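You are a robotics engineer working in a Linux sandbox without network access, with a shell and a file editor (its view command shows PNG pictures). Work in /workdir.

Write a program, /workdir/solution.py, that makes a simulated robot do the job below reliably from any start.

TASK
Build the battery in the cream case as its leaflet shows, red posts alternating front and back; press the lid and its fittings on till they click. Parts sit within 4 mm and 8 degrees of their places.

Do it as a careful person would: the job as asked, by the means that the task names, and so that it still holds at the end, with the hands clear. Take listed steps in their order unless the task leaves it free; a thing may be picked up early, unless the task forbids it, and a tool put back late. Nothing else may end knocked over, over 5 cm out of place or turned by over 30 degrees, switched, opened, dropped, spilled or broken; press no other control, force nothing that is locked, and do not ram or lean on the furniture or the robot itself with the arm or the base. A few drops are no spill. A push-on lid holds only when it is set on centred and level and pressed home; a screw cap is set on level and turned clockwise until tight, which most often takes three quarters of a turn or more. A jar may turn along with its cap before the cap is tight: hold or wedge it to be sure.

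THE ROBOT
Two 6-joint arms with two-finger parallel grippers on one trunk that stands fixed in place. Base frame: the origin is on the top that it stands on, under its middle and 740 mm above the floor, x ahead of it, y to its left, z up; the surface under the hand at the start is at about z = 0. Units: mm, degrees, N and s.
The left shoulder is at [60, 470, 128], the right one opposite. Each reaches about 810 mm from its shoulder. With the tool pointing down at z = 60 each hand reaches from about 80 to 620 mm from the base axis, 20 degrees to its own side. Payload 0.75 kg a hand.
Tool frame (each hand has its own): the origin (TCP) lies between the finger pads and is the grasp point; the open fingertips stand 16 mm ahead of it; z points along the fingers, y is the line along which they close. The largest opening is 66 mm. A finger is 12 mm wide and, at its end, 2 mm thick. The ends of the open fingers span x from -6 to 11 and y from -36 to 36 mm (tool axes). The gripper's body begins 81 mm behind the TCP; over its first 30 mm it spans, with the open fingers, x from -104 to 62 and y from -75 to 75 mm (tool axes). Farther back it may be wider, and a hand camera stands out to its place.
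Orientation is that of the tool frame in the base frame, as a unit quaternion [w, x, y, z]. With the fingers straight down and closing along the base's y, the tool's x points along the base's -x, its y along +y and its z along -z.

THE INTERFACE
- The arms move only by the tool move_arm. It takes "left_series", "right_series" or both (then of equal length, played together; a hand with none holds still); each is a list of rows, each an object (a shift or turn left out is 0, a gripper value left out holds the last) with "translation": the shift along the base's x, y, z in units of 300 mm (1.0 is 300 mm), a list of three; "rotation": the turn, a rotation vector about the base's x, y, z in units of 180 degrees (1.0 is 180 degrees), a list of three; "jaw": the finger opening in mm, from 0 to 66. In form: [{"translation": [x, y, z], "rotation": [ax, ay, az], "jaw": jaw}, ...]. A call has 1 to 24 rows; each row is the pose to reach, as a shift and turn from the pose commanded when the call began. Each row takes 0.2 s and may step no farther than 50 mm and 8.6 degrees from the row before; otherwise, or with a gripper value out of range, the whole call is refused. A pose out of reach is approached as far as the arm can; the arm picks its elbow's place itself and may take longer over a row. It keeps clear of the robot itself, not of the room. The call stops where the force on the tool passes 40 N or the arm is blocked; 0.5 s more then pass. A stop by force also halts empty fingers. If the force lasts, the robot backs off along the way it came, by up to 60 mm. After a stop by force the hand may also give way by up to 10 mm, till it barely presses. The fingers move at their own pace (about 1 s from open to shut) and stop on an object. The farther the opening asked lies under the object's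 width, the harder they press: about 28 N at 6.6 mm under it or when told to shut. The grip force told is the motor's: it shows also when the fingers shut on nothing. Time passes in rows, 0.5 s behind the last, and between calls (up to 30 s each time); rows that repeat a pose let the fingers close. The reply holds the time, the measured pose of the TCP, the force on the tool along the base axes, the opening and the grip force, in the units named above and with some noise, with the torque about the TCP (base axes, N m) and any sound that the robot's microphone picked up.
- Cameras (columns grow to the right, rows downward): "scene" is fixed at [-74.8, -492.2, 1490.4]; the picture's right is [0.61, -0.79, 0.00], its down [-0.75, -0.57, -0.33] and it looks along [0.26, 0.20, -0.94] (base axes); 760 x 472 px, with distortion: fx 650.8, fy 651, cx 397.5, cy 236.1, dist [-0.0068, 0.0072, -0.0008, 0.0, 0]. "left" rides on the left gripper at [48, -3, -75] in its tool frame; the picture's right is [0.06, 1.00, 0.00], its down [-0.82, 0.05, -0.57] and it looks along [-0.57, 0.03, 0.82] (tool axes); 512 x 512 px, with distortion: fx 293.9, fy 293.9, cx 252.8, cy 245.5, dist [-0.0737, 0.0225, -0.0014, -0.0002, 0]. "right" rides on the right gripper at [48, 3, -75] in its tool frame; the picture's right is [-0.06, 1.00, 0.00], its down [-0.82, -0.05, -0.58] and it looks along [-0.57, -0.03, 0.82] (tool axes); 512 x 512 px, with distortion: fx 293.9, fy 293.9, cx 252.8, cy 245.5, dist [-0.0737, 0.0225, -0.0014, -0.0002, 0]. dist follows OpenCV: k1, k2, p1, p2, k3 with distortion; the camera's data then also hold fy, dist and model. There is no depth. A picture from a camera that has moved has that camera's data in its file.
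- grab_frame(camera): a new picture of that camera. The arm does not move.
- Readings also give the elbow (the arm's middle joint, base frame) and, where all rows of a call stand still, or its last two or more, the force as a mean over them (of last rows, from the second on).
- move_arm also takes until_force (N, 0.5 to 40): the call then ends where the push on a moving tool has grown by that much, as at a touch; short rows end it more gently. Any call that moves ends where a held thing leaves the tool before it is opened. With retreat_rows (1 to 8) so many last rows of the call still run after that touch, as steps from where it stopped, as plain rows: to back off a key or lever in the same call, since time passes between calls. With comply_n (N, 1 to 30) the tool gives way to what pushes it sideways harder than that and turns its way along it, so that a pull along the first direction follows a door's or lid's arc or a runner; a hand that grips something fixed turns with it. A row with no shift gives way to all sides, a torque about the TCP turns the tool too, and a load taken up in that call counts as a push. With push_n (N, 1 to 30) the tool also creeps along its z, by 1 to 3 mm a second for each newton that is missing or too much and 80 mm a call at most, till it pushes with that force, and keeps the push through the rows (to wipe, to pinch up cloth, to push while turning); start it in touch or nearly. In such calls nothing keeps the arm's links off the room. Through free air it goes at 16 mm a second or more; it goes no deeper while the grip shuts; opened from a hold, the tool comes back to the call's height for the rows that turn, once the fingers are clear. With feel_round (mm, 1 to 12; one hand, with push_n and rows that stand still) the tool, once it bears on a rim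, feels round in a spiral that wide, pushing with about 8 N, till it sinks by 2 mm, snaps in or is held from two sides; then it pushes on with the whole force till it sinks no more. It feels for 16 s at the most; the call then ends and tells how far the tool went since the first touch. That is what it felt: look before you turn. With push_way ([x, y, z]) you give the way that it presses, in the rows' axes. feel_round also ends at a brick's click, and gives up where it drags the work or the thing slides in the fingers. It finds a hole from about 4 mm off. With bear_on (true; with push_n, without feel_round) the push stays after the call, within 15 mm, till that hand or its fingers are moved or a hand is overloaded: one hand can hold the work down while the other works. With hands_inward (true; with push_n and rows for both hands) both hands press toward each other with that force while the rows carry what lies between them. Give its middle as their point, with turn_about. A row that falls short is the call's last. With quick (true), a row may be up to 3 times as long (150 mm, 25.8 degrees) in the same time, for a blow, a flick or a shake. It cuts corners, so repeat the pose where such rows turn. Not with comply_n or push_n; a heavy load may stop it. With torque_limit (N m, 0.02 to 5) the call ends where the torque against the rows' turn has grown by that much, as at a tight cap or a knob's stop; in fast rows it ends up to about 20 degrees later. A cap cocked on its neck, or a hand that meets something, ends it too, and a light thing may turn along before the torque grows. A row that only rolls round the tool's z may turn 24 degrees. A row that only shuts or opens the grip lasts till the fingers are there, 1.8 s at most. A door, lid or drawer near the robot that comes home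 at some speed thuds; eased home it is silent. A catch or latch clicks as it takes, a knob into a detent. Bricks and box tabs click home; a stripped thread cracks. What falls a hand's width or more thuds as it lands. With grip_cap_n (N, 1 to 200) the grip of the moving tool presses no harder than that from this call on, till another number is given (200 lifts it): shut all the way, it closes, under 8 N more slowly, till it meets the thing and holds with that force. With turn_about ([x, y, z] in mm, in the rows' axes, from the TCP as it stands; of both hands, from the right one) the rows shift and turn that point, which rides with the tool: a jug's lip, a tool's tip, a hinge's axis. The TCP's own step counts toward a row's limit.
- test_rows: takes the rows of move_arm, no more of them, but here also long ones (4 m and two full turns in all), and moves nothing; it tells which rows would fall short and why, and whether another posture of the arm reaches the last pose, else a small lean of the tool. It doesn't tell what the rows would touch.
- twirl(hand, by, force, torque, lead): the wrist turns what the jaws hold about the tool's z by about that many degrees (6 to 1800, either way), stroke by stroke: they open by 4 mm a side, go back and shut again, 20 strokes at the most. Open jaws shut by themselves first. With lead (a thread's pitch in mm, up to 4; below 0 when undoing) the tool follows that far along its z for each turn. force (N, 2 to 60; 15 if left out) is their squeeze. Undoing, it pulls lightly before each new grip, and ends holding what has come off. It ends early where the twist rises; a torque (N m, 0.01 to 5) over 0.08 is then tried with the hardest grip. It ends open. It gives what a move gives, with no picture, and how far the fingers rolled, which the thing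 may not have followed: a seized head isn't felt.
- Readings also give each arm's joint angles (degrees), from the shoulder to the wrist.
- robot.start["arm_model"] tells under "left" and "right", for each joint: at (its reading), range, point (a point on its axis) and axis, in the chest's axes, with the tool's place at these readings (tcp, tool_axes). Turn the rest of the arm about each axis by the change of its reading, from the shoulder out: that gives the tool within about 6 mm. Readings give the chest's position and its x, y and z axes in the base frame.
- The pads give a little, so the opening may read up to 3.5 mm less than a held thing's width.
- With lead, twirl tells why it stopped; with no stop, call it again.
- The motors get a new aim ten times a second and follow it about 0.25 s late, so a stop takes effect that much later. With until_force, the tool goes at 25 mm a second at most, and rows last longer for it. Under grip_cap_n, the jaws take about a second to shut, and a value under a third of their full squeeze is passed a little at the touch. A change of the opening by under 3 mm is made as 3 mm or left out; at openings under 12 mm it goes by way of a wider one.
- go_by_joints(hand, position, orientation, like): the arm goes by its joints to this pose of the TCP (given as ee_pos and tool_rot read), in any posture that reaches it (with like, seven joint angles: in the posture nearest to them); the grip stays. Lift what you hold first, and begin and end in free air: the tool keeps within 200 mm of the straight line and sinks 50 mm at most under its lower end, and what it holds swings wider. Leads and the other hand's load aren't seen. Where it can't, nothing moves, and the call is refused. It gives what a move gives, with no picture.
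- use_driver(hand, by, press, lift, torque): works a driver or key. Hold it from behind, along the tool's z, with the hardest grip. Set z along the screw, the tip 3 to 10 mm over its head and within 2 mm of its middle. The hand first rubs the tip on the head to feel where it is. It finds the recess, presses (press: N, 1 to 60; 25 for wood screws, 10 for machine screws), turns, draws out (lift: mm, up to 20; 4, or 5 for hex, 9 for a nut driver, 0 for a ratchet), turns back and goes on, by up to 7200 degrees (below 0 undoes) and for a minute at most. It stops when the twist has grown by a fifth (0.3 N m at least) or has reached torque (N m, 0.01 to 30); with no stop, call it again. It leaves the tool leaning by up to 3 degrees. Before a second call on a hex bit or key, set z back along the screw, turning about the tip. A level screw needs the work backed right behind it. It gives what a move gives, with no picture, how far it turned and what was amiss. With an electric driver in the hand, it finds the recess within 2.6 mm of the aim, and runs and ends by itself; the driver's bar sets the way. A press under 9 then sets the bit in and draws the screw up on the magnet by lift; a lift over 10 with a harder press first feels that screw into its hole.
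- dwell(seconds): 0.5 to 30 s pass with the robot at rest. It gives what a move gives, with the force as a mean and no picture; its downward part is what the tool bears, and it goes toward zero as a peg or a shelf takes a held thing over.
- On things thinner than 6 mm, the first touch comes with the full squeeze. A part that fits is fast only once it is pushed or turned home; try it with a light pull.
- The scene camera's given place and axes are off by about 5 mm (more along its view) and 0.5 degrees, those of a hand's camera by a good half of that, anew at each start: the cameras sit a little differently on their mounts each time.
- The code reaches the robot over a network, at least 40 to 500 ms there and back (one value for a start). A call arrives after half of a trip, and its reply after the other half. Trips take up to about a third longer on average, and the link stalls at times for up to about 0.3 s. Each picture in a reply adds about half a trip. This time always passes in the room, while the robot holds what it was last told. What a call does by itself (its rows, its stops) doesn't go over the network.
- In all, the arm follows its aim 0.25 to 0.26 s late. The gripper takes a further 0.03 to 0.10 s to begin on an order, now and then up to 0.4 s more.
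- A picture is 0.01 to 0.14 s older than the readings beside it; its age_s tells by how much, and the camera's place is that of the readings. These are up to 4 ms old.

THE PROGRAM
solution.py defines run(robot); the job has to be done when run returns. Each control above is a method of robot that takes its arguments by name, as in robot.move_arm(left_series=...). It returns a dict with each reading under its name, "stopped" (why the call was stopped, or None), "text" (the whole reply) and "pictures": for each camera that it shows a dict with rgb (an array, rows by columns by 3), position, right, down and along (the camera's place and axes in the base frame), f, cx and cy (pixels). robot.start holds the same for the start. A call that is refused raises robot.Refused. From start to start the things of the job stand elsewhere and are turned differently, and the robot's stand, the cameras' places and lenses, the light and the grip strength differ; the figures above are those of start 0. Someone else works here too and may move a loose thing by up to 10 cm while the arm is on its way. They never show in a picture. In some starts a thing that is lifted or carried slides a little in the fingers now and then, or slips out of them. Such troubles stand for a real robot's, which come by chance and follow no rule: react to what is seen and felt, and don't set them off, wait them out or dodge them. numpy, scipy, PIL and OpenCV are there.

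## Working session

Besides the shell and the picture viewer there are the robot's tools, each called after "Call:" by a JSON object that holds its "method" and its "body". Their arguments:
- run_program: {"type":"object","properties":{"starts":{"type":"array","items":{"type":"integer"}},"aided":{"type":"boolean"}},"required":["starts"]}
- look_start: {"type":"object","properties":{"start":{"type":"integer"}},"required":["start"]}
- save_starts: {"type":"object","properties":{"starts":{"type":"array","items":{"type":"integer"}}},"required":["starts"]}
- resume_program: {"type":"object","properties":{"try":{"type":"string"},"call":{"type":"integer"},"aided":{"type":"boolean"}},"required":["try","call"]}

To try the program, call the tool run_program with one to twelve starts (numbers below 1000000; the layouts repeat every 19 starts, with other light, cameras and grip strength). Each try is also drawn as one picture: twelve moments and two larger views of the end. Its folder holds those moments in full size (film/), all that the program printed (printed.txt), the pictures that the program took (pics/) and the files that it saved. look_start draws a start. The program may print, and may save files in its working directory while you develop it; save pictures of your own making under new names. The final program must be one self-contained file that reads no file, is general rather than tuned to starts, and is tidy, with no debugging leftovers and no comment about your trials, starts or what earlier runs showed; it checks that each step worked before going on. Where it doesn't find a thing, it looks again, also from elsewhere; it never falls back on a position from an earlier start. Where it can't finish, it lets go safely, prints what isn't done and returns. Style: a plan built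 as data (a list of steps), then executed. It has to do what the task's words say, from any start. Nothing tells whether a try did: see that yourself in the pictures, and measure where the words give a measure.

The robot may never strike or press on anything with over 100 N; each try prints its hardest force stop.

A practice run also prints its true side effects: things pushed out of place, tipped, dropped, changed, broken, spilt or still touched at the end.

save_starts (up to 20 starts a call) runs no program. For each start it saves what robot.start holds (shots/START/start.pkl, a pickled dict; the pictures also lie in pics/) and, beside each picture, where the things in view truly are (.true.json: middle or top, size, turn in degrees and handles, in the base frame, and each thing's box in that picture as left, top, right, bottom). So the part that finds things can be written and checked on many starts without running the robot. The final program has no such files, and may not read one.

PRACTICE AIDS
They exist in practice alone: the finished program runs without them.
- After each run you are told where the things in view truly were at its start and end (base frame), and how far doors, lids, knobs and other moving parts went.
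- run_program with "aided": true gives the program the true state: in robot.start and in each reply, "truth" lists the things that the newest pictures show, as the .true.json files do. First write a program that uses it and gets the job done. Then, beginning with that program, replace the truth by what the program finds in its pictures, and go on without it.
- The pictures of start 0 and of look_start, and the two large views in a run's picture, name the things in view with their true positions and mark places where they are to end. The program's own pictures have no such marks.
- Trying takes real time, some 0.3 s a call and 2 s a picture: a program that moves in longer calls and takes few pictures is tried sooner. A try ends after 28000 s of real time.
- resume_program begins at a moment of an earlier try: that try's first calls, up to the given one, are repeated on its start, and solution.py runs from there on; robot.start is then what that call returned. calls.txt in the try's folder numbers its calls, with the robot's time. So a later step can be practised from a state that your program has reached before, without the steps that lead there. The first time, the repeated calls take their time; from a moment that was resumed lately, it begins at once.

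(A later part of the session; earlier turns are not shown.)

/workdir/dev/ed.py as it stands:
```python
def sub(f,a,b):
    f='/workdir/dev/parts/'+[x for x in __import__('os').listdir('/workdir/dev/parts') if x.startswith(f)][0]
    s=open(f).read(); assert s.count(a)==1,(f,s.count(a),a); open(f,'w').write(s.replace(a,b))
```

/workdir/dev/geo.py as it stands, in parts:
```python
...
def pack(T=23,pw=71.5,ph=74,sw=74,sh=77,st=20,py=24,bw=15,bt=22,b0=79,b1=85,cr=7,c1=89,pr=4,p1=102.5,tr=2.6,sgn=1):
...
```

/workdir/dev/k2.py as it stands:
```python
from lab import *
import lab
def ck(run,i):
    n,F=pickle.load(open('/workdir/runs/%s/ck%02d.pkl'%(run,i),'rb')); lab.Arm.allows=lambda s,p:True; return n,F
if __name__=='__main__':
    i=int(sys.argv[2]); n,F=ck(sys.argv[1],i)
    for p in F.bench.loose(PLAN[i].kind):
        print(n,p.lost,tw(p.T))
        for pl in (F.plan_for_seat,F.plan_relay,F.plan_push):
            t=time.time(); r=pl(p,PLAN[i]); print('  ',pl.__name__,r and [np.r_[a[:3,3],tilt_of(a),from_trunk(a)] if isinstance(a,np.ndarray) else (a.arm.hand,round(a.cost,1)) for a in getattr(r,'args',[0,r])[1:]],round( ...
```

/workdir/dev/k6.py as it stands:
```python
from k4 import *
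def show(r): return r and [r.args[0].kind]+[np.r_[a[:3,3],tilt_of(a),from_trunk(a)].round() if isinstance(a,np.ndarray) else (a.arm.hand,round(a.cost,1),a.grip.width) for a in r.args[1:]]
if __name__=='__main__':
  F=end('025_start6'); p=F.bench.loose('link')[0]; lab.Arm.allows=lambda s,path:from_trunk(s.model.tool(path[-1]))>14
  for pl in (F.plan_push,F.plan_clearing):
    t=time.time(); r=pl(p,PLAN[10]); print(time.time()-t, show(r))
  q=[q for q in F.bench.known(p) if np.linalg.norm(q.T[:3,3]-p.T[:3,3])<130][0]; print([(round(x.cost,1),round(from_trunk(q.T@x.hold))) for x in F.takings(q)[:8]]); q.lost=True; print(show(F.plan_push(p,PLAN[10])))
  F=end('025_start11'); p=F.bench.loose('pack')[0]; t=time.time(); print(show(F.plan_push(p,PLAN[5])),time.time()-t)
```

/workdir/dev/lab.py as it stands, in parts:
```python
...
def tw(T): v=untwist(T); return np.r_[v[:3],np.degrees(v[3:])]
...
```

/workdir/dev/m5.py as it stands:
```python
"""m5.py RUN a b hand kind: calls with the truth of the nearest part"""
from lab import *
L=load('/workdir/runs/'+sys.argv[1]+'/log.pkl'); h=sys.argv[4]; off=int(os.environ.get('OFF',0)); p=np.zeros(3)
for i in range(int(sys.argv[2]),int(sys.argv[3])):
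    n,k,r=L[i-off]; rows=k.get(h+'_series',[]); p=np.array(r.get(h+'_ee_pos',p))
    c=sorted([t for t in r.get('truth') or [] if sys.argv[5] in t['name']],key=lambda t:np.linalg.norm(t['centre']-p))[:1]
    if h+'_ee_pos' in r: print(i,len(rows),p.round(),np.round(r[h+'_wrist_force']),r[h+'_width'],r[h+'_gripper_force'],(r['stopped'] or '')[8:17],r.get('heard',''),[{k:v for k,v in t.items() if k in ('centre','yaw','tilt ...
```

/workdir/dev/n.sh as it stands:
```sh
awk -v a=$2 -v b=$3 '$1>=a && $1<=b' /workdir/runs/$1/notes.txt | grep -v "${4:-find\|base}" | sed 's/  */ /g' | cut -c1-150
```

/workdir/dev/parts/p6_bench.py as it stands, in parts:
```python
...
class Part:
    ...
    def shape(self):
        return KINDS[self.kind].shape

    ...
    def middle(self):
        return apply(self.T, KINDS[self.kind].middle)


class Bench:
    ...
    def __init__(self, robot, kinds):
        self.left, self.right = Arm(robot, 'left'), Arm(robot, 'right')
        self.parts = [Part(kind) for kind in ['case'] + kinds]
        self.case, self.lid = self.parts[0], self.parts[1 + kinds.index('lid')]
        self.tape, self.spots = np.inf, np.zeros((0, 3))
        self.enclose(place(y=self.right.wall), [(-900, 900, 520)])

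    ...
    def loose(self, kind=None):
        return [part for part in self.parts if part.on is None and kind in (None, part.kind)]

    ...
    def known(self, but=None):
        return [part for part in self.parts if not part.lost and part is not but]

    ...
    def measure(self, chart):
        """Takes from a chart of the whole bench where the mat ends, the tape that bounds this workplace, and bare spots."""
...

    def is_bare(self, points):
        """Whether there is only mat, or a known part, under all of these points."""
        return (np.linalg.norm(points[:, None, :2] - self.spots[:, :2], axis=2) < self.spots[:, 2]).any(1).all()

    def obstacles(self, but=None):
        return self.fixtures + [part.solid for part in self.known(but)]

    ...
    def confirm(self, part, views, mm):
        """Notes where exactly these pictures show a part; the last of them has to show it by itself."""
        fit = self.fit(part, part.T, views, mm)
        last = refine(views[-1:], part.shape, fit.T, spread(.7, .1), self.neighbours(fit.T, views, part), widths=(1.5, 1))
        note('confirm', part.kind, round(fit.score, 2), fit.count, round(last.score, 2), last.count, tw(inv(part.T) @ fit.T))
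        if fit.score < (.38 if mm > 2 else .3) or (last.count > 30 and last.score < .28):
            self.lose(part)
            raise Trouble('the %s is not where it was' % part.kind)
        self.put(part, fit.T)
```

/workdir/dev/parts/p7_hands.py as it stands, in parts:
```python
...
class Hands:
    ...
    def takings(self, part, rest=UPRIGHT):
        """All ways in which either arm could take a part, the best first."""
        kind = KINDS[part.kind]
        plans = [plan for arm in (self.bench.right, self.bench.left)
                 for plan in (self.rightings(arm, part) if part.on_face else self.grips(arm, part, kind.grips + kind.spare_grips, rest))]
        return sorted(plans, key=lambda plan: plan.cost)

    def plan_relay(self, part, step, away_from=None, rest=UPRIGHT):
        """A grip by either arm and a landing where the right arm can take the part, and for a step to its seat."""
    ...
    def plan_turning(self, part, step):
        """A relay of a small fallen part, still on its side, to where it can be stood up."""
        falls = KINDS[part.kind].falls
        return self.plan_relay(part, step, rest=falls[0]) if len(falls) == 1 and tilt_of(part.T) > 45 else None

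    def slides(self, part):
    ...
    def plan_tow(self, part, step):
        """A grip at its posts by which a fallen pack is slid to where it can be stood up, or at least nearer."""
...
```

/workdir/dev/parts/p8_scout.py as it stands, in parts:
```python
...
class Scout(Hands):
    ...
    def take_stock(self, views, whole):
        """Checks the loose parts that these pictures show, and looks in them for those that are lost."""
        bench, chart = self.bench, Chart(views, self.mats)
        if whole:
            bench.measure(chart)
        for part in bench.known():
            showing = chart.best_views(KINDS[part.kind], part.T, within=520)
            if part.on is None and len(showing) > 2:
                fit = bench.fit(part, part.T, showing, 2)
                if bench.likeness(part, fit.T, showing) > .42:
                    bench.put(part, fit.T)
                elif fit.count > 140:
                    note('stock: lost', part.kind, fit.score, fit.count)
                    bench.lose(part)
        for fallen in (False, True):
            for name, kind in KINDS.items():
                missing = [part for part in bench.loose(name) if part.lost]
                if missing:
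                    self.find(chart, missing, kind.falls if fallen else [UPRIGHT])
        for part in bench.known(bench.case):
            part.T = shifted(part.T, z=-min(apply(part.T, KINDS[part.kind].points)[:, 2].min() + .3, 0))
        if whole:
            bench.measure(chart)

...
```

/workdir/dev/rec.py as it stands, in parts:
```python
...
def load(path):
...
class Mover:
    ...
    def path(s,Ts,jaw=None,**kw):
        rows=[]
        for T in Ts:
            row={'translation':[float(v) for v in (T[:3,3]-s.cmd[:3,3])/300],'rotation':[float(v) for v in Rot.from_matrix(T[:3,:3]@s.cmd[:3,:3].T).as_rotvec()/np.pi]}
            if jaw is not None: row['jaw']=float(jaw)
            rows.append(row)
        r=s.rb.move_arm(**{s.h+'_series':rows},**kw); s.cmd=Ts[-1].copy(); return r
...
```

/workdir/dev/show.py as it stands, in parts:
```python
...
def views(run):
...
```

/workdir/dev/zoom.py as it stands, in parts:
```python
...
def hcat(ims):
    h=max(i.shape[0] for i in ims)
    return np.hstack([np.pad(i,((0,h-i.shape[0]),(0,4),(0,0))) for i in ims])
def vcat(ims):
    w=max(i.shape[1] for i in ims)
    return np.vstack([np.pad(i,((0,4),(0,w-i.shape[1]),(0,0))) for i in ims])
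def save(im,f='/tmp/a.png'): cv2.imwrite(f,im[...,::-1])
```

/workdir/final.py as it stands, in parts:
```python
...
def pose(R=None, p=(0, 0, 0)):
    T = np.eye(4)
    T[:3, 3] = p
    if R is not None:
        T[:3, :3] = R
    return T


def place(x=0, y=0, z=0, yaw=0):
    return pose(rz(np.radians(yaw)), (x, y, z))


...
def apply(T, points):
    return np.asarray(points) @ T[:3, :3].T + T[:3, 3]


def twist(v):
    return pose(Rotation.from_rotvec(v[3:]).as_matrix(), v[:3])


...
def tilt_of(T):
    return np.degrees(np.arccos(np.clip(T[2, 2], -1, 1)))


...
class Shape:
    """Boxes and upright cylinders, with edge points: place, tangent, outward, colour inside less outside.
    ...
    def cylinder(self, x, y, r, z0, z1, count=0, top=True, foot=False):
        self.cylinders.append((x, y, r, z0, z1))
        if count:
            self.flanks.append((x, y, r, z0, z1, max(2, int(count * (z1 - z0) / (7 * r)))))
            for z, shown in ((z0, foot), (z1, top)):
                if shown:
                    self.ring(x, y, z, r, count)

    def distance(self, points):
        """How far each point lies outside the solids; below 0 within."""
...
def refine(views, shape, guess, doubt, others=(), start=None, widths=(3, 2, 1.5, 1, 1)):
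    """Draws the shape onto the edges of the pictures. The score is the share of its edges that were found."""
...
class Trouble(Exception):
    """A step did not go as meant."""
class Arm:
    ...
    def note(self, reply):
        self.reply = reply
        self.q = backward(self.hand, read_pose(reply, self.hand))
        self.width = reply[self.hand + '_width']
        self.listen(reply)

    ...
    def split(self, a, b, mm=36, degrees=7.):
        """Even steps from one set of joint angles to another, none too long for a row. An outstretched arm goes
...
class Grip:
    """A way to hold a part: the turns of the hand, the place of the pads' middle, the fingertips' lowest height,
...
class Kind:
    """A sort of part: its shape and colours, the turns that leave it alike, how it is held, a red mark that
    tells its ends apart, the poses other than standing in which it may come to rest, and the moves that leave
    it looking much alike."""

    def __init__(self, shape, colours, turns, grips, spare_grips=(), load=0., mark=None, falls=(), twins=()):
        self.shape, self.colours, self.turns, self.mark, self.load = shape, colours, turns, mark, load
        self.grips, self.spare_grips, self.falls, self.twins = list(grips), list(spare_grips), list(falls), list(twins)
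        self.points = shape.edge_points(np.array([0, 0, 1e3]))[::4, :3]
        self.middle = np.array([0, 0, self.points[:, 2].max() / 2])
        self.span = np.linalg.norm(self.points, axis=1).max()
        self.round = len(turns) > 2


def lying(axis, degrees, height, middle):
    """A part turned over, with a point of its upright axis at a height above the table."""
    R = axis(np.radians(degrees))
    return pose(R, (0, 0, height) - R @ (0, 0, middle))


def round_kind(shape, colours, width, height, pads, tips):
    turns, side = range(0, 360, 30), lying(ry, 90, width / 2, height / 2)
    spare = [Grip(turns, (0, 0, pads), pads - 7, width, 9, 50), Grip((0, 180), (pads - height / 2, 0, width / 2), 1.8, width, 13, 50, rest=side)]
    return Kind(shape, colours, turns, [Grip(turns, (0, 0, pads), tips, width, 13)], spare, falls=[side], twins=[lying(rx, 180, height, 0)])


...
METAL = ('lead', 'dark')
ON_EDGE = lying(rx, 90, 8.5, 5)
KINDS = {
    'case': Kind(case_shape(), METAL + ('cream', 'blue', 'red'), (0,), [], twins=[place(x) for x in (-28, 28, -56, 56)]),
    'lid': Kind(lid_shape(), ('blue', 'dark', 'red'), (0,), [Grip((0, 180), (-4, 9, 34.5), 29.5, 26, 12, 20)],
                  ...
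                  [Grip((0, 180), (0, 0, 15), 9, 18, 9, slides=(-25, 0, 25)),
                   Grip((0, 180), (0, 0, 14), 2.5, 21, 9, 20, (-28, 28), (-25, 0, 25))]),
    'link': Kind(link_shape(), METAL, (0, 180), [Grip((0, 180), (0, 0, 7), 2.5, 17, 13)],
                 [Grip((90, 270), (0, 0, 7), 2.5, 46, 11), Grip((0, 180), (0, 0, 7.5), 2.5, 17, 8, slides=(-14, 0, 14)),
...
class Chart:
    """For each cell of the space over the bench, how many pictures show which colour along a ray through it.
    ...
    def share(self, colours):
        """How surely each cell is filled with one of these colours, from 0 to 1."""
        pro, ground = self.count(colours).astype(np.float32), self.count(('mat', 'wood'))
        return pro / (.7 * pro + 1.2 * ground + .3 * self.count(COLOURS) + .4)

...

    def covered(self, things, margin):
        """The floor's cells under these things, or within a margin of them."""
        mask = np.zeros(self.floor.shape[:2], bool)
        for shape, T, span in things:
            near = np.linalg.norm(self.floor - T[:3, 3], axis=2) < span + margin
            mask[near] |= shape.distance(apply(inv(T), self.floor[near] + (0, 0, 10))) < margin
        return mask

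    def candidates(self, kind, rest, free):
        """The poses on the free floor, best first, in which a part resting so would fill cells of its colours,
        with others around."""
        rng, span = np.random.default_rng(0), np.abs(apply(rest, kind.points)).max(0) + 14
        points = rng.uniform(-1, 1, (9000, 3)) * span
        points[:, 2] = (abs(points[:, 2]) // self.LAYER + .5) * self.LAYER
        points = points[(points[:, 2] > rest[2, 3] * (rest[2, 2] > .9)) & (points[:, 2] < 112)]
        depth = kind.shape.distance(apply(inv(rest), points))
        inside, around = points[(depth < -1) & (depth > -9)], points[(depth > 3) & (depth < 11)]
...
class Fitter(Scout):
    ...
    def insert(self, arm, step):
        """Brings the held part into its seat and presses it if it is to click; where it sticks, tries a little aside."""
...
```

View /tmp/a.png

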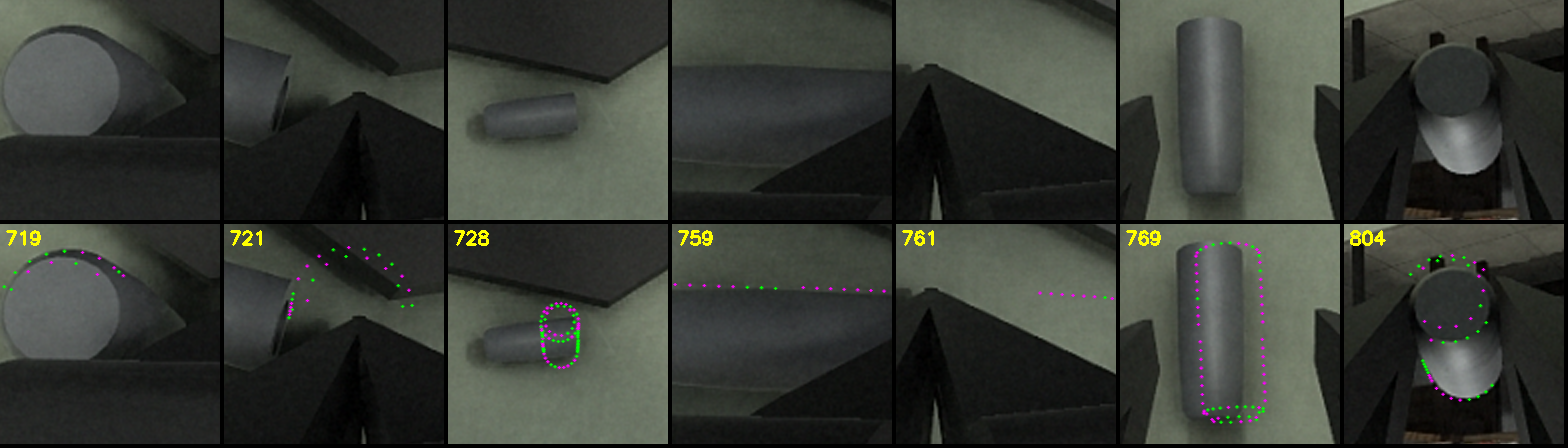

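```bash
cd /workdir/dev; ./n.sh 036_start23 1045 1130 'find\|confirm\|base' | cut -c1-110 | grep -v "press [23][59]"; python3 m5.py 036_start23 1055 1127 right "black post" | cut -c1-170 | awk '{k=$0; sub(/.*centre/,"",k); if(k!=l && $0~/centre/) print; l=k}' | head -20;  python3 m5.py 036_start23 1120 1127 right "pillar" | tail -1
```

```text
1045 1369 held 0.31 -> 0.66 [-0.81 0.24 0.5 -0.28 -0.11 0.1 ]
1050 1378 held 0.69 -> 0.75 [ 0.03 -0.21 -0.09 0. -0.01 -0. ]
1050 1378 see 0.75 [-1.09 -0.29 7.49 0.09 0.12 -0.05]
1052 1381 see 0.66 [0.49 2.19 2.55 0.21 0.06 0.08]
1054 1384 see 0.73 [ 0.67 -1.45 6.82 -0.91 0.08 -0.06]
1056 1388 see 0.72 [ 0.18 -0.49 8.5 -0.66 0.15 0.08]
1058 1389 see 0.68 [ 0.27 -0.52 6.88 -0.47 0.06 0.05]
1059 1390 sunk 7.2 [-4.1, -5.7, -0.2]
1061 1391 held 0.46 -> 0.67 [-3.86 0.19 4.89 0. 0.03 -0. ]
1061 1391 lowered 0.67 [ 5.69 -2.65 -3.8 -0.32 -0.24 0.07] [7.8, 10.7, 2.4] None
1062 1393 press 12 [-5.4, -7.4, 10.5] [ 0.69 -0.17 1.74 -0.09 -0.08 0.08] 5
1063 1394 press 19 [-2.3, -3.0, 22.6] [ 0.02 -0.08 0.2 0.02 0.01 0.11] 5
1066 1398 press 32 [1.4, 1.3, 32.9] [ 0.03 0.01 0.1 0.11 -0.03 -0.03] 5
1072 1404 inspect 0.31 54 [ 0.07 0.34 0.13 0.01 -0.06 0. ]
1074 1409 inspect 0.26 108 [-0.29 -0.11 -0.12 0.05 -0.04 -0. ]
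1079 1415 press 12 [1.3, 0.7, 14.4] [ 0.19 -0.14 2.61 0.25 0.06 -0.02] 5
1080 1416 press 19 [0.6, 0.9, 18.7] [-0.04 0.13 0.1 0. -0. -0. ] 5
1083 1420 press 32 [-5.3, -10.2, 27.2] [ 0. 0.01 0.08 -0.14 -0.08 -0.01] 5
1087 1424 anchor jump [-0.17 0.35 -0.78 -0.11 0.02 0.12] 1424.0
1089 1426 inspect 0.64 54 [-0.07 -2.22 0.37 0.54 0.44 -0. ]
1089 1426 TROUBLE black cap the black cap does not sit home
1089 1426 direct [267.56 -40.06 115.52 -0.42 0.91 152.03] 0.2 180
1105 1442 held 0.13 -> 0.71 [-2.19 0.31 4.99 0.43 -0.18 0. ]
1109 1445 see 0.54 [ 0.84 -1.08 6.56 -0.22 -0.04 -0.01]
1111 1448 see 0.57 [ 0.68 0.72 5.67 -0.74 0.2 0.24]
1113 1452 see 0.59 [ 0.32 0.03 5.72 -0.94 0.3 0.26]
1114 1454 sunk 2.3 [-1.9, -2.4, 0.7]
1115 1455 sunk 7.1 [-2.5, -5.8, -0.8]
1117 1456 held 0.56 -> 0.69 [ 2.8 -0.01 -3.76 0.01 -0. 0. ]
1117 1456 lowered 0.69 [ 1.75 1.35 2.8 -0.22 0.03 -0.28] [5.8, 12.7, 0.1] None
1118 1458 press 12 [2.0, 5.0, 11.7] [ 0.34 0.34 1.22 0.1 -0.11 -0.02] 5
1119 1459 press 19 [2.4, 6.8, 18.9] [-0.48 0.03 1.12 -0.03 0.11 -0. ] 6
1124 1464 inspect 0.58 72 [-0.54 -0.44 0.65 0.08 -0.28 0. ]
1126 1468 END cpu 202
1126 0 [ 328. -392.  273.] [7. 4. 4.] 65.9 0.2   [{'centre': [268.0, -176.0, 113.0], 'yaw': 114.0, 'tilt': 0}]
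```

```bash
cd /workdir/runs; for r in 019 02[0-7] 030 036; do for d in ${r}_*; do grep -H "slipped" $d/notes.txt 2>/dev/null | sed 's/notes.txt://; s/  */ /g' | cut -c1-90; done; done; ls -d 019_* 02[0-7]_* 030_* 036_* | wc -l; cat ../dev/parts/p4*.py | sed -n 1,100p
```

```text
019_start0/ 483 735 TROUBLE link from cell 5 to 6 the link slipped out of the fingers
019_start12/ 320 369 TROUBLE pack in cell 5 the pack slipped out of the fingers
019_start4/ 280 368 TROUBLE pack in cell 5 the pack slipped out of the fingers
019_start4/ 357 447 TROUBLE pack in cell 5 the pack slipped out of the fingers
023_start10/ 353 448 TROUBLE pack in cell 4 the pack slipped out of the fingers
025_start15/ 311 499 TROUBLE pack in cell 4 the pack slipped out of the fingers
025_start9/ 367 596 TROUBLE pack in cell 3 the pack slipped out of the fingers
025_start9/ 473 771 TROUBLE pack in cell 5 the pack slipped out of the fingers
027_start11/ 407 618 TROUBLE pack in cell 6 the pack slipped out of the fingers
027_start13/ 381 548 TROUBLE link from cell 1 to 2 the link slipped out of the fingers
027_start15/ 306 488 TROUBLE pack in cell 4 the pack slipped out of the fingers
027_start17/ 172 264 TROUBLE pack in cell 3 the pack slipped out of the fingers
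027_start17/ 487 736 TROUBLE link from cell 3 to 4 the link slipped out of the fingers
027_start18/ 321 403 TROUBLE pack in cell 4 the pack slipped out of the fingers
030_start22/ 456 769 TROUBLE link from cell 3 to 4 the link slipped out of the fingers
030_start22/ 488 814 TROUBLE link from cell 3 to 4 the link slipped out of the fingers
030_start25/ 270 378 TROUBLE pack in cell 2 the pack slipped out of the fingers
030_start53/ 289 379 TROUBLE pack in cell 4 the pack slipped out of the fingers
030_start53/ 443 601 TROUBLE pack in cell 6 the pack slipped out of the fingers
036_start20/ 137 175 TROUBLE pack in cell 1 the pack slipped out of the fingers
036_start36/ 350 450 TROUBLE pack in cell 6 the pack slipped out of the fingers
036_start53/ 139 192 TROUBLE pack in cell 1 the pack slipped out of the fingers
036_start53/ 715 885 TROUBLE pillar on cell 6 the pillar slipped out of the fingers
51


# ---------------------------------------------------------------- the battery's parts
# Each frame has its origin under the part's middle. The case's x runs from + to -; its label faces -y.

CELL_X = (np.arange(6) - 2.5) * 28
POST_Y = 22


def case_shape():
    shape = Shape()
    shape.box(-85.3, 85.3, -40.8, 40.8, 0, 92)
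    shape.frame(-85.3, 85.3, -40.8, 40.8, 92, 4, BRIGHT)
    shape.frame(-85.3, 85.3, -40.8, 40.8, 0, 8)
    for x in (-85.3, 85.3):
        for y in (-40.8, 40.8):
            shape.line((x, y, 0), (x, y, 92), (x, y, 0), 8)
    for x in CELL_X:
        shape.frame(x - 12.55, x + 12.55, -38.1, 38.1, 92, 4.5, -BRIGHT)
    return shape


def pack_shape():
    """The red post is at -y."""
    shape = Shape()
    shape.box(-11.5, 11.5, -36, 36, 0, 70)
    shape.box(-10.1, 10.1, -37, 37, 0, 73)
    shape.frame(-11.5, 11.5, -36, 36, 0, 3.5)
    for side in (-1, 1):
        for x in (-11.5, 11.5):
            shape.line((x, 36 * side, 0), (x, 36 * side, 70), (x, 36 * side, 0), 6)
        y = side * POST_Y
        shape.box(-11, 11, y - 6, y + 6, 70, 78)
        shape.box(-11.5, 11.5, y - 7, y + 7, 77.8, 82.8)
        shape.frame(-11.5, 11.5, y - 7, y + 7, 82.8, 2.7)
        if side < 0:
            shape.frame(-11.5, 11.5, y - 7, y + 7, 77.8, 2.7, RED)
        shape.cylinder(0, y, 6.8, 82.8, 87.8)
        shape.ring(0, y, 87.8, 6.8, 14)
        shape.cylinder(0, y, 4, 87.8, 102.5, 14)
    return shape


def link_shape():
    shape = Shape()
    shape.box(-23, 23, -8.5, 8.5, 0, 10, 2.5)
    for x in (-14, 14):
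        shape.ring(x, 0, 10, 5, 22)
    return shape


def pillar_shape():
    shape = Shape()
    shape.cylinder(0, 0, 7.7, 0, 19, 24, top=False, foot=True)
    shape.cylinder(0, 0, 7.4, 19, 38, 24)
    shape.cylinder(0, 0, 5.7, 38, 40)
    shape.ring(0, 0, 40, 5.7, 14)
    shape.ring(0, 0, 0, 5, 18, -BRIGHT)
    return shape


def lid_shape():
    """The red ring is at -x; both rings are at -y."""
    shape = Shape(BLUE)
    shape.box(-89, 89, -44.5, 44.5, 0, 26.9, 5)
    shape.box(-84, 84, -4, 22, 26.9, 39, 5, foot=False)
    shape.cylinder(14, -26, 9, 26.9, 37, 18)
    shape.ring(14, -26, 37, 5.5, 16, -BRIGHT)
    for x in CELL_X:
        shape.ring(x, 9, 39, 5.8, 16, -BRIGHT)
    shape.ring(-70, -POST_Y, 27.2, 13.4, 24, RED)
    shape.ring(-70, -POST_Y, 27.2, 9.6, 20, -RED)
    shape.ring(70, -POST_Y, 27.2, 13.4, 24, -BLUE)
    return shape


def eye_shape():
    shape = Shape((-.55, .58, -.6))
    shape.cylinder(0, 0, 4.7, 0, 8, 14, top=False, foot=True)
    shape.cylinder(0, 0, 8.3, 8, 17, 30, foot=True)
    return shape


def strip_shape():
    shape = Shape((.4, .25, -.88))
    shape.box(-39, 39, -9, 9, 8, 20, 2.5)
    for x in (-28, 0, 28):
        shape.cylinder(x, 0, 5, 0, 8)
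    return shape


def cap_shape(tint, radius):
    shape = Shape(tint)
    shape.cylinder(0, 0, radius, 0, 23, 36, foot=True)
    shape.ring(0, 0, 0, 8.6, 28)
    return shape
```

```bash
cd /workdir/dev; cat show.py | head -24; cat > q4.py <<'E'
from show import *
from k2 import ck
ims=[]
for run,a,b,c in (('036_start36',351,371,(383,214)),('036_start53',0,125,(304,192)),('030_start30',0,125,None)):
    V=views(run); n,F=ck(run,0); vs=[v for i,v in V.items() if a<=i<=b]
    if c is None: c=[p for p in F.bench.loose('pack') if p.on_face][0].middle[:2]
    ch=Chart(vs,F.mats,int(c[0])-120,int(c[0])+120,int(c[1])-120,int(c[1])+120); row=[]
    for layer in (1,2,4):
        im=np.zeros(ch.floor.shape[:2]+(3,))
        for name,col in (('red',(255,0,0)),('dark',(0,0,255)),('yellow',(255,255,0)),('cream',(255,255,255)),('lead',(0,140,0))):
            s=ch.share((name,))[layer]; im+=((s>.6)*.5+(s>.8)*.5)[...,None]*col
        row.append(cv2.resize(im.clip(0,255).astype(np.uint8),None,fx=2.5,fy=2.5,interpolation=0))
    ims.append(hcat(row))
save(vcat(ims))
E
timeout 500 python3 q4.py
```

```text
"""show.py RUN call call ... : pictures with the believed parts drawn"""
from lab import *
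from rec import load as _l
def views(run):
    L=load('/workdir/runs/'+run+'/log.pkl'); R=load('/workdir/runs/'+run+'/views.pkl') if 0 else []
    with open('/workdir/runs/'+run+'/views.pkl','rb') as f:
        while True:
            try: R.append(pickle.load(f))
            except Exception: break
    first=[i for i,(n,k,r) in enumerate(L) if n=='grab_frame' and k['camera']!='scene'][0]; off=R[0][0]-first; out={}
    for n,h,T,eye,w,m,parts in R:
        r=L[n-off][2]; p=r['pictures'][h]; v=View(p,T); v.mask_fingers(eye,w,m); v.hand=h; v.parts=parts; v.truth=r.get('truth'); v.eye=eye; v.picture=p; out[n]=v
    return out
if __name__=='__main__':
    V=views(sys.argv[1]); ims=[]; k=float(os.environ.get('K',1)); plain=os.environ.get('PLAIN')
    for c in map(int,sys.argv[2:]):
        n=min(V,key=lambda n:abs(n-c)); v=V[n]
        items=[(KINDS[kd].shape,T) for kd,T,lost,on,held in v.parts if T is not None and not lost and np.linalg.norm(T[:3,3]-v.T[:3,3])<420]
        im=draw(v,items,k,crop=False) if items and not plain else cv2.resize(np.array(v.rgb),None,fx=k,fy=k)
        im=np.ascontiguousarray(im); cv2.putText(im,str(n),(5,20),0,.7,(255,0,0),2); ims.append(im)
    per=int(os.environ.get('PER',3)); save(vcat([hcat(ims[i:i+per]) for i in range(0,len(ims),per)]))
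```

View /tmp/a.png

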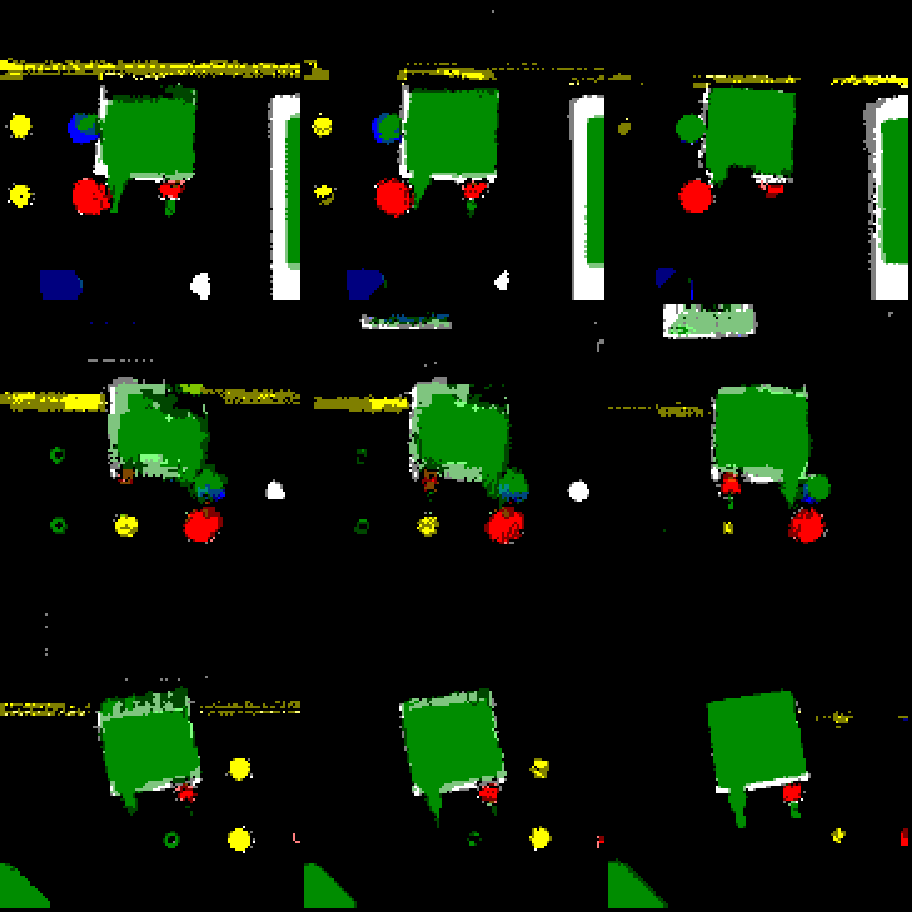

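```bash
cd /workdir/dev; sed -n '/^class Fit/,$p' parts/p2*.py; sed -n '/^class Shape/,/def edge_points/p' parts/p2*.py | grep -n "def \|distance" 
```

```text
class Fit:
    def __init__(self, T, covariance, score, count):
        self.T, self.covariance, self.score, self.count = T, covariance, score, count
        self.evidence = (score - .35) * count


def refine(views, shape, guess, doubt, others=(), start=None, widths=(3, 2, 1.5, 1, 1)):
    """Draws the shape onto the edges of the pictures. The score is the share of its edges that were found."""
    T, firm = guess if start is None else start, np.linalg.inv(doubt)
    for width in widths:
        found = []
        for view in views:
            places, pixels, normals, hues = outline(view, shape, T, others)
            if len(places):
                seen = inv(view.T) @ T
                slope = np.stack([((view.project(apply(seen, places + .01 * axis)) - pixels) * normals).sum(1) / .01
                                  for axis in np.eye(3)], 1)
                found.append(np.column_stack([slope, np.cross(places, slope), *nearest_steps(view, pixels, normals, hues, width)]))
        if sum(map(len, found)) < 8:
            return Fit(guess, doubt, 0, 0)
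        found = np.vstack(found)
        J, offset, clear = found[:, :6], found[:, 6], found[:, 7]
        step, pull = np.zeros(6), firm @ untwist(inv(guess) @ T)
        for _ in range(3):
            weight = clear / (1 + ((offset - J @ step) / (.6 * width)) ** 2) ** 2
            H = J.T @ (weight[:, None] * J) + firm
            step = np.linalg.solve(H, J.T @ (weight * offset) - pull)
        T = T @ twist(step)
    return Fit(T, np.linalg.inv(H), (clear * (abs(offset - J @ step) < 1)).mean(), len(found))


def search(views, shape, guess, doubt, others=(), tries=1200, seed=0):
    """Tries many poses around a guess, coarse to fine, and gives the one whose edges lie best."""
    rng, edges = np.random.default_rng(seed), []
    for view in views:
        places, _, normals, hues = outline(view, shape, guess, others)
        chosen = rng.permutation(len(places))[:int(140 / len(views) ** .6)]
        if len(chosen) >= 8:
            edges.append((view, places[chosen], normals[chosen].astype(np.float32), hues[chosen].astype(np.float32)))
    root, middle, scatter, best = np.linalg.cholesky(doubt), np.zeros(6), np.eye(6), np.zeros((1, 6))
    for blur in (3, 2, 1.5, 1) if edges else ():
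        draws = middle + rng.standard_normal((tries, 6)) @ scatter.T
        draws[0] = middle
        moves, steps = draws @ root.T, []
        turns = Rotation.from_rotvec(moves[:, 3:]).as_matrix().transpose(0, 2, 1)
        for view, places, normals, hues in edges:
            image = cv2.GaussianBlur(view.rgb.astype(np.float32), (0, 0), blur)
            scale = blur / 8 / (image @ np.full((3, 1), 1 / 3, np.float32) + 30)
            pixels = view.project(apply(inv(view.T) @ guess, places @ turns + moves[:, None, :3]).astype(np.float32))
            du, dv = (sample(cv2.Sobel(image, -1, *order) * scale, pixels) for order in ((1, 0), (0, 1)))
            inward = -du * normals[:, :1] - dv * normals[:, 1:]
            askew = np.linalg.norm(dv * normals[:, :1] - du * normals[:, 1:], axis=2)
            steps.append(np.where(hues.any(1), (inward * hues).sum(2) - .3 * askew, np.linalg.norm(inward, axis=2) - askew).clip(0))
        steps = np.hstack(steps)
        best = draws[np.argsort(.004 * (draws ** 2).sum(1) - (steps / (steps + .06)).mean(1))[:15]]
        middle = best[:3].mean(0)
        scatter = np.linalg.cholesky(.04 * (best - middle).T @ (best - middle) + .03 * scatter @ scatter.T + 1e-6 * np.eye(6))
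    return guess @ twist(root @ best[0])


def locate(views, shape, guess, doubt, others=(), good=.6, searches=2, widths=(3, 2, 1.5, 1, 1)):
    """Refines a guess and, while that fits badly, searches around it."""
    best = refine(views, shape, guess, doubt, others, widths=widths)
    for seed in range(searches):
        if best.score >= good:
            break
        start = search(views[-4:], shape, guess, doubt, others, seed=seed)
        best = max(best, refine(views, shape, guess, doubt, others, start), key=lambda fit: fit.score)
    return best
5:    def __init__(self, tint=ANY):
9:    def edge(self, points, tangent, outward, hue):
12:    def line(self, a, b, outward, gap, hue=ANY):
18:    def frame(self, x0, x1, y0, y1, z, gap, hue=ANY):
23:    def ring(self, x, y, z, r, count, hue=ANY):
28:    def box(self, x0, x1, y0, y1, z0, z1, gap=None, top=ANY, foot=True):
38:    def cylinder(self, x, y, r, z0, z1, count=0, top=True, foot=False):
46:    def distance(self, points):
59:    def edge_points(self, eye):
```

```bash
cd /workdir/dev; python3 - <<'E'
import sys,glob; sys.path.insert(0,'/workdir/dev')
from rec import load
for r in sorted(glob.glob('/workdir/runs/028_*')):
    L=load(r+'/log.pkl'); S=set()
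    for i,(n,k,x) in enumerate(L):
        for t in x.get('truth') or []:
            if t.get('tilt',0)>20 and t['centre'][2]<45 and any(w in t['name'] for w in ('strip','eye','cap','pillar','link','lid')): S.add((t['name'][-10:],t['tilt'],t['centre'][2]))
    print(r[-8:],sorted(S)); print([l.split()[0]+' '+l.split()[3] for l in open(r+'/notes.txt') if 'DROP' in l])
E
```

```text
8_start1 [('nal pillar', 90, 8.0), ('vent strip', 87, 9.0), ('vent strip', 89, 9.0), ('vent strip', 89, 21.0), ('vent strip', 89, 22.0), ('vent strip', 89, 24.0), ('vent strip', 89, 25.0), ('vent strip', 90, 9.0), ('vent strip', 90, 19.0), ('vent strip', 90, 20.0)]
['137 pack', '578 link', '777 pillar', '797 pillar', '934 lid', '1006 eye', '1114 strip', '1139 strip', '1665 red', '2358 black']
_start10 [('nal pillar', 90, 8.0), ('vent strip', 143, 21.0), ('vent strip', 144, 37.0), ('vent strip', 180, 10.0)]
['140 pack', '486 link', '679 pillar', '712 pillar', '944 lid', '1011 eye', '1352 strip', '1389 strip', '2005 red', '2186 black']
_start11 []
['142 pack']
_start15 [('cell link', 180, 5.0), ('nal pillar', 90, 8.0), ('nal pillar', 92, 8.0), ('vent strip', 90, 9.0)]
['139 pack', '629 link', '857 pillar', '888 pillar', '1068 lid', '1146 eye', '1215 strip', '1670 strip', '1735 red']
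```

```bash
cd /workdir/dev; cat > e94.py <<'E'
from ed import sub
sub('p5','''    turns, side = range(0, 360, 30), lying(ry, 90, width / 2, height / 2)
    spare = [Grip(turns, (0, 0, pads), pads - 7, width, 9, 50), Grip((0, 180), (pads - height / 2, 0, width / 2), 1.8, width, 13, 50, rest=side)]
    return Kind(shape, colours, turns, [Grip(turns, (0, 0, pads), tips, width, 13)], spare, falls=[side], twins=[lying(rx, 180, height, 0)])
''','''    turns, side, flip = range(0, 360, 30), lying(ry, 90, width / 2, height / 2), lying(rx, 180, height, 0)
    spare = [Grip(turns, (0, 0, pads), pads - 7, width, 9, 50),
             Grip((0, 180), (pads - height / 2, 0, width / 2), 1.8, width, 13, 50, slides=(0, .4 * height - .8 * pads), rest=side)]
    return Kind(shape, colours, turns, [Grip(turns, (0, 0, pads), tips, width, 13)], spare, falls=[side, flip], twins=[flip])
''')
sub('p5','''                   Grip((0, 180), (0, 0, 14), 2.5, 21, 9, 20, (-28, 28), (-25, 0, 25))]),
''','''                   Grip((0, 180), (0, 0, 14), 2.5, 21, 9, 20, (-28, 28), (-25, 0, 25)),
                   *(Grip((0, 180), (-28, 0, 9), 2, width, 13, 50, rest=rest) for width, rest in zip((20, 20, 18), STRIP_FALLS[1:]))],
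                  falls=STRIP_FALLS),
''')
sub('p5','''ON_EDGE = lying(rx, 90, 8.5, 5)
''','''ON_EDGE = lying(rx, 90, 8.5, 5)
STRIP_FALLS = [lying(ry, 90, 39, 10), lying(rx, 90, 9, 10), lying(rx, -90, 9, 10), lying(rx, 180, 10, 10)]
''')
sub('p5','''    tells its ends apart, the poses other than standing in which it may come to rest, and the moves that leave
    it looking much alike."""''','''    tells its ends apart, the poses other than standing in which it may come to rest (a small part is stood up by
    way of the first), and the moves that leave it looking much alike."""''')
sub('p7','''        """A relay of a small fallen part, still on its side, to where it can be stood up."""
        falls = KINDS[part.kind].falls
        return self.plan_relay(part, step, rest=falls[0]) if len(falls) == 1 and tilt_of(part.T) > 45 else None
''','''        """A relay of a small fallen part to a place and a rest from which it can be stood up."""
        kind, origin = KINDS[part.kind], part.T
        for turn in kind.turns if kind.small and tilt_of(origin) > 45 else ():
            part.T = origin @ place(yaw=turn)
            relay = self.plan_relay(part, step, rest=kind.falls[0])
            if relay:
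                return relay
        part.T = origin
        return None
''')
sub('p5','''        self.round = len(turns) > 2
''','''        self.round, self.small = len(turns) > 2, self.span < 50
''')
sub('p6_','''        fit = self.fit(part, part.T, views, mm)
        last = refine(''','''        kind, fit = KINDS[part.kind], self.fit(part, part.T, views, mm)
        if kind.small and (fit.score < .5 or len(part.tried) > 1):
            poses = [place(*apply(fit.T, kind.middle)[:2], 0, yaw) @ rest for rest in [UPRIGHT] + kind.falls
                     for yaw in range(0, 360, 360 if kind.round and abs(rest[2, 2]) > .9 else 30)]
            other = max((self.fit(part, T, views, 4, -1) for T in poses if T[:3, 2] @ fit.T[:3, 2] < .5), key=lambda other: other.evidence)
            note('  otherwise', part.kind, round(fit.score, 2), fit.count, round(other.score, 2), other.count, round(tilt_of(other.T)))
            if other.score > .55 and other.evidence > fit.evidence + .12 * other.count:
                self.put(part, other.T)
                raise Trouble('the %s has fallen over' % part.kind)
        last = refine(''')
# things of others
sub('p6a','''    def covered(self, things, margin):
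        """The floor's cells under these things, or within a margin of them."""''','''    def covered(self, things, margin, height=10):
        """The floor's cells over which, at a height, these things lie within a margin."""''')
sub('p6a','self.floor[near] + (0, 0, 10))) < margin','self.floor[near] + (0, 0, height))) < margin')
sub('p6a','''    def candidates(self, kind, rest, free):''','''    def strays(self, free):
        """Small things of any colour that stand on the free floor, as obstacles."""
        found = []
        for share, layer in itertools.product(map(self.share, (METAL, ['red'], ['cream'], ['yellow'])), (2, 4)):
            radius = cv2.distanceTransform(cv2.medianBlur(np.uint8((share[layer] > .8) & free), 3), cv2.DIST_L2, 5) * self.CELL
            for cell in zip(*np.nonzero((radius > 7) & (radius < 20) & (radius == cv2.dilate(radius, np.ones((9, 9)))))):
                shape = Shape()
                shape.cylinder(0, 0, radius[cell], 0, (layer + 1) * self.LAYER)
                found.append((shape, pose(p=self.floor[cell]), 40))
        return found

    def candidates(self, kind, rest, free):''')
sub('p6_','''        self.tape, self.spots = np.inf, np.zeros((0, 3))''','''        self.tape, self.spots, self.strays = np.inf, np.zeros((0, 3)), []''')
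sub('p6_','''        return self.fixtures + [part.solid for part in self.known(but)]''','''        return self.fixtures + [part.solid for part in self.known(but)] + self.strays''')
sub('p6_','''    def is_bare(self, points):''','''    def note_strays(self, chart):
        """Takes from a chart the small things of the next workplace that stand near a fallen pack."""
        fallen = [part.solid for part in self.known() if part.on_face]
        own = np.any([chart.covered([part.solid for part in self.known()], 2, height) for height in (10, 22, 34, 46)], 0)
        free = chart.covered(fallen, 110) & ~own & (chart.floor[..., 1] > self.tape + 12)
        self.strays = chart.strays(free) if free.any() else []

    def is_bare(self, points):''')
sub('p8','''        if whole:
            bench.measure(chart)

    def find(''','''        if whole:
            bench.measure(chart)
        bench.note_strays(chart)

    def find(''')
E
python3 e94.py; cat > q4.py <<'E'
from show import *
from k2 import ck
from k6 import show
for run,a,b,i in (('036_start36',351,371,5),('036_start53',0,125,0),('030_start30',0,125,0),('030_start34',0,125,0),('030_start49',0,125,0),('030_start53',0,125,0)):
    V=views(run); n,F=ck(run,i); vs=[v for i,v in V.items() if a<=i<=b]; B=F.bench; B.strays=[]
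    if i==5: p=B.loose('pack')[0]; p.T=twist(np.r_[380.62,161.92,12.29,np.radians([-66.87,-70.57,-66.64])])
    p=[p for p in F.bench.loose('pack') if p.on_face][0]
    for q in B.loose('pack'):
        if q is not p: B.parts.remove(q)
    print(run,'before',[(t.arm.hand,round(t.cost,1)) for t in F.takings(p)[:3]])
    t=time.time(); ch=Chart(vs,F.mats); t1=time.time(); B.note_strays(ch); print(round(t1-t,1),round(time.time()-t1,1),[(T[:2,3].tolist(),round(-s.distance(np.array([[0,0,12.]]))[0])) for s,T,_ in B.strays])
    print('  after',[(t.arm.hand,round(t.cost,1)) for t in F.takings(p)[:3]],flush=True)
    if not F.takings(p):
        r=F.plan_tow(p,PLAN[5]); print('  tow',r and (r.args[1].arm.hand,r.args[1].grip.width,r.args[1].cost,tw(inv(p.T)@r.args[2][-1])))
E
timeout 550 python3 q4.py | sed 's/np.float64//g'
```

```text
036_start36 before [('left', (1.1)), ('left', (1.3)), ('left', (1.4))]
0.7 1.6 [([328.0, 194.0], 6), ([506.0, 204.0], 6), ([506.0, 218.0], 6), ([506.0, 220.0], 6), ([506.0, 236.0], 6), ([506.0, 238.0], 6), ([506.0, 240.0], 6), ([506.0, 242.0], 6), ([506.0, 244.0], 6), ([504.0, 258.0], 6), ([504.0, 260.0], 6), ([272.0, 322.0], 6), ([328.0, 196.0], 11), ([270.0, 320.0], 12), ([272.0, 320.0], 12), ([332.0, 250.0], 6), ([332.0, 250.0], 12), ([512.0, 174.0], 6), ([514.0, 174.0], 6), ([504.0, 176.0], 6), ([506.0, 176.0], 6), ([508.0, 176.0], 6), ([510.0, 176.0], 6), ([490.0, 178.0], 6), ([492.0, 178.0], 6), ([488.0, 316.0], 6), ([500.0, 178.0], 10), ([486.0, 314.0], 12)]
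  after []
  tow ('left', 8, (1.1498623632489497), array([ 1.34, 31.28, 14.95,  0.  , -0.09, -0.28]))
036_start53 before [('left', (0.3)), ('left', (0.5)), ('left', (0.5))]
4.5 1.5 [([350.0, 218.0], 6), ([320.0, 336.0], 6), ([322.0, 336.0], 6), ([324.0, 336.0], 6), ([350.0, 218.0], 10), ([298.0, 332.0], 12), ([300.0, 332.0], 12), ([302.0, 332.0], 12), ([304.0, 332.0], 12), ([326.0, 332.0], 12), ([298.0, 334.0], 12), ([300.0, 334.0], 12), ([302.0, 334.0], 12), ([304.0, 334.0], 12), ([338.0, 250.0], 6), ([344.0, 252.0], 9), ([402.0, 220.0], 6)]
  after []
  tow ('left', 58, (0.07969467738194738), array([ -0.69, -87.05,  50.8 ,  -1.07, -12.22,   9.95]))
030_start30 before [('left', (0.6)), ('left', (0.8)), ('left', (0.9))]
4.2 1.5 [([346.0, 294.0], 6), ([112.0, 390.0], 6), ([122.0, 402.0], 6), ([124.0, 404.0], 6), ([126.0, 406.0], 6), ([138.0, 422.0], 6), ([346.0, 294.0], 10), ([346.0, 296.0], 10), ([118.0, 396.0], 11), ([120.0, 398.0], 11), ([138.0, 420.0], 12), ([138.0, 422.0], 12), ([140.0, 422.0], 12), ([346.0, 350.0], 6), ([344.0, 350.0], 12), ([346.0, 350.0], 12)]
  after [('left', (0.6)), ('left', (0.8)), ('left', (0.9))]
030_start34 before [('left', (0.3)), ('left', (0.5)), ('left', (0.5))]
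4.0 1.5 [([348.0, 218.0], 6), ([348.0, 220.0], 6), ([318.0, 336.0], 6), ([320.0, 336.0], 6), ([322.0, 336.0], 6), ([324.0, 336.0], 6), ([326.0, 336.0], 6), ([328.0, 336.0], 6), ([298.0, 340.0], 6), ([348.0, 218.0], 9), ([346.0, 220.0], 9), ([310.0, 334.0], 12), ([312.0, 334.0], 12), ([314.0, 334.0], 12), ([316.0, 334.0], 12), ([318.0, 334.0], 12), ([320.0, 334.0], 12), ([322.0, 334.0], 12), ([324.0, 334.0], 12), ([288.0, 340.0], 8), ([336.0, 250.0], 6), ([340.0, 250.0], 10), ([342.0, 250.0], 10), ([400.0, 222.0], 6)]
  after []
  tow ('left', 58, (0.08168520443159336), array([ -0.48, -87.25,  50.35,  -1.04, -12.26,   9.68]))
030_start49 before [('left', (0.6)), ('left', (0.8)), ('left', (0.8))]
4.8 1.5 [([346.0, 294.0], 6), ([346.0, 296.0], 6), ([116.0, 394.0], 6), ([128.0, 408.0], 6), ([130.0, 410.0], 6), ([138.0, 420.0], 6), ([138.0, 422.0], 6), ([140.0, 422.0], 6), ([344.0, 294.0], 9), ([122.0, 400.0], 12), ([124.0, 402.0], 12), ([126.0, 404.0], 12), ([128.0, 406.0], 12), ([128.0, 408.0], 12), ([130.0, 408.0], 12), ([140.0, 422.0], 12), ([346.0, 350.0], 6), ([346.0, 352.0], 6), ([344.0, 350.0], 12)]
  after [('left', (0.6)), ('left', (0.8)), ('left', (0.8))]
030_start53 before [('left', (0.3)), ('left', (0.5)), ('left', (0.5))]
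3.9 1.2 [([350.0, 218.0], 6), ([330.0, 334.0], 6), ([314.0, 336.0], 6), ([316.0, 336.0], 6), ([318.0, 336.0], 6), ([320.0, 336.0], 6), ([322.0, 336.0], 6), ([324.0, 336.0], 6), ([326.0, 336.0], 6), ([328.0, 336.0], 6), ([330.0, 336.0], 6), ([350.0, 218.0], 10), ([296.0, 332.0], 12), ([298.0, 332.0], 12), ([320.0, 332.0], 12), ([296.0, 334.0], 12), ([298.0, 334.0], 12), ([338.0, 248.0], 6), ([340.0, 248.0], 6), ([338.0, 250.0], 6), ([344.0, 250.0], 10), ([402.0, 220.0], 6)]
  after []
  tow ('left', 58, (0.07864121194246493), array([ -0.96, -86.2 ,  52.03,  -1.05, -12.27,   9.71]))
```

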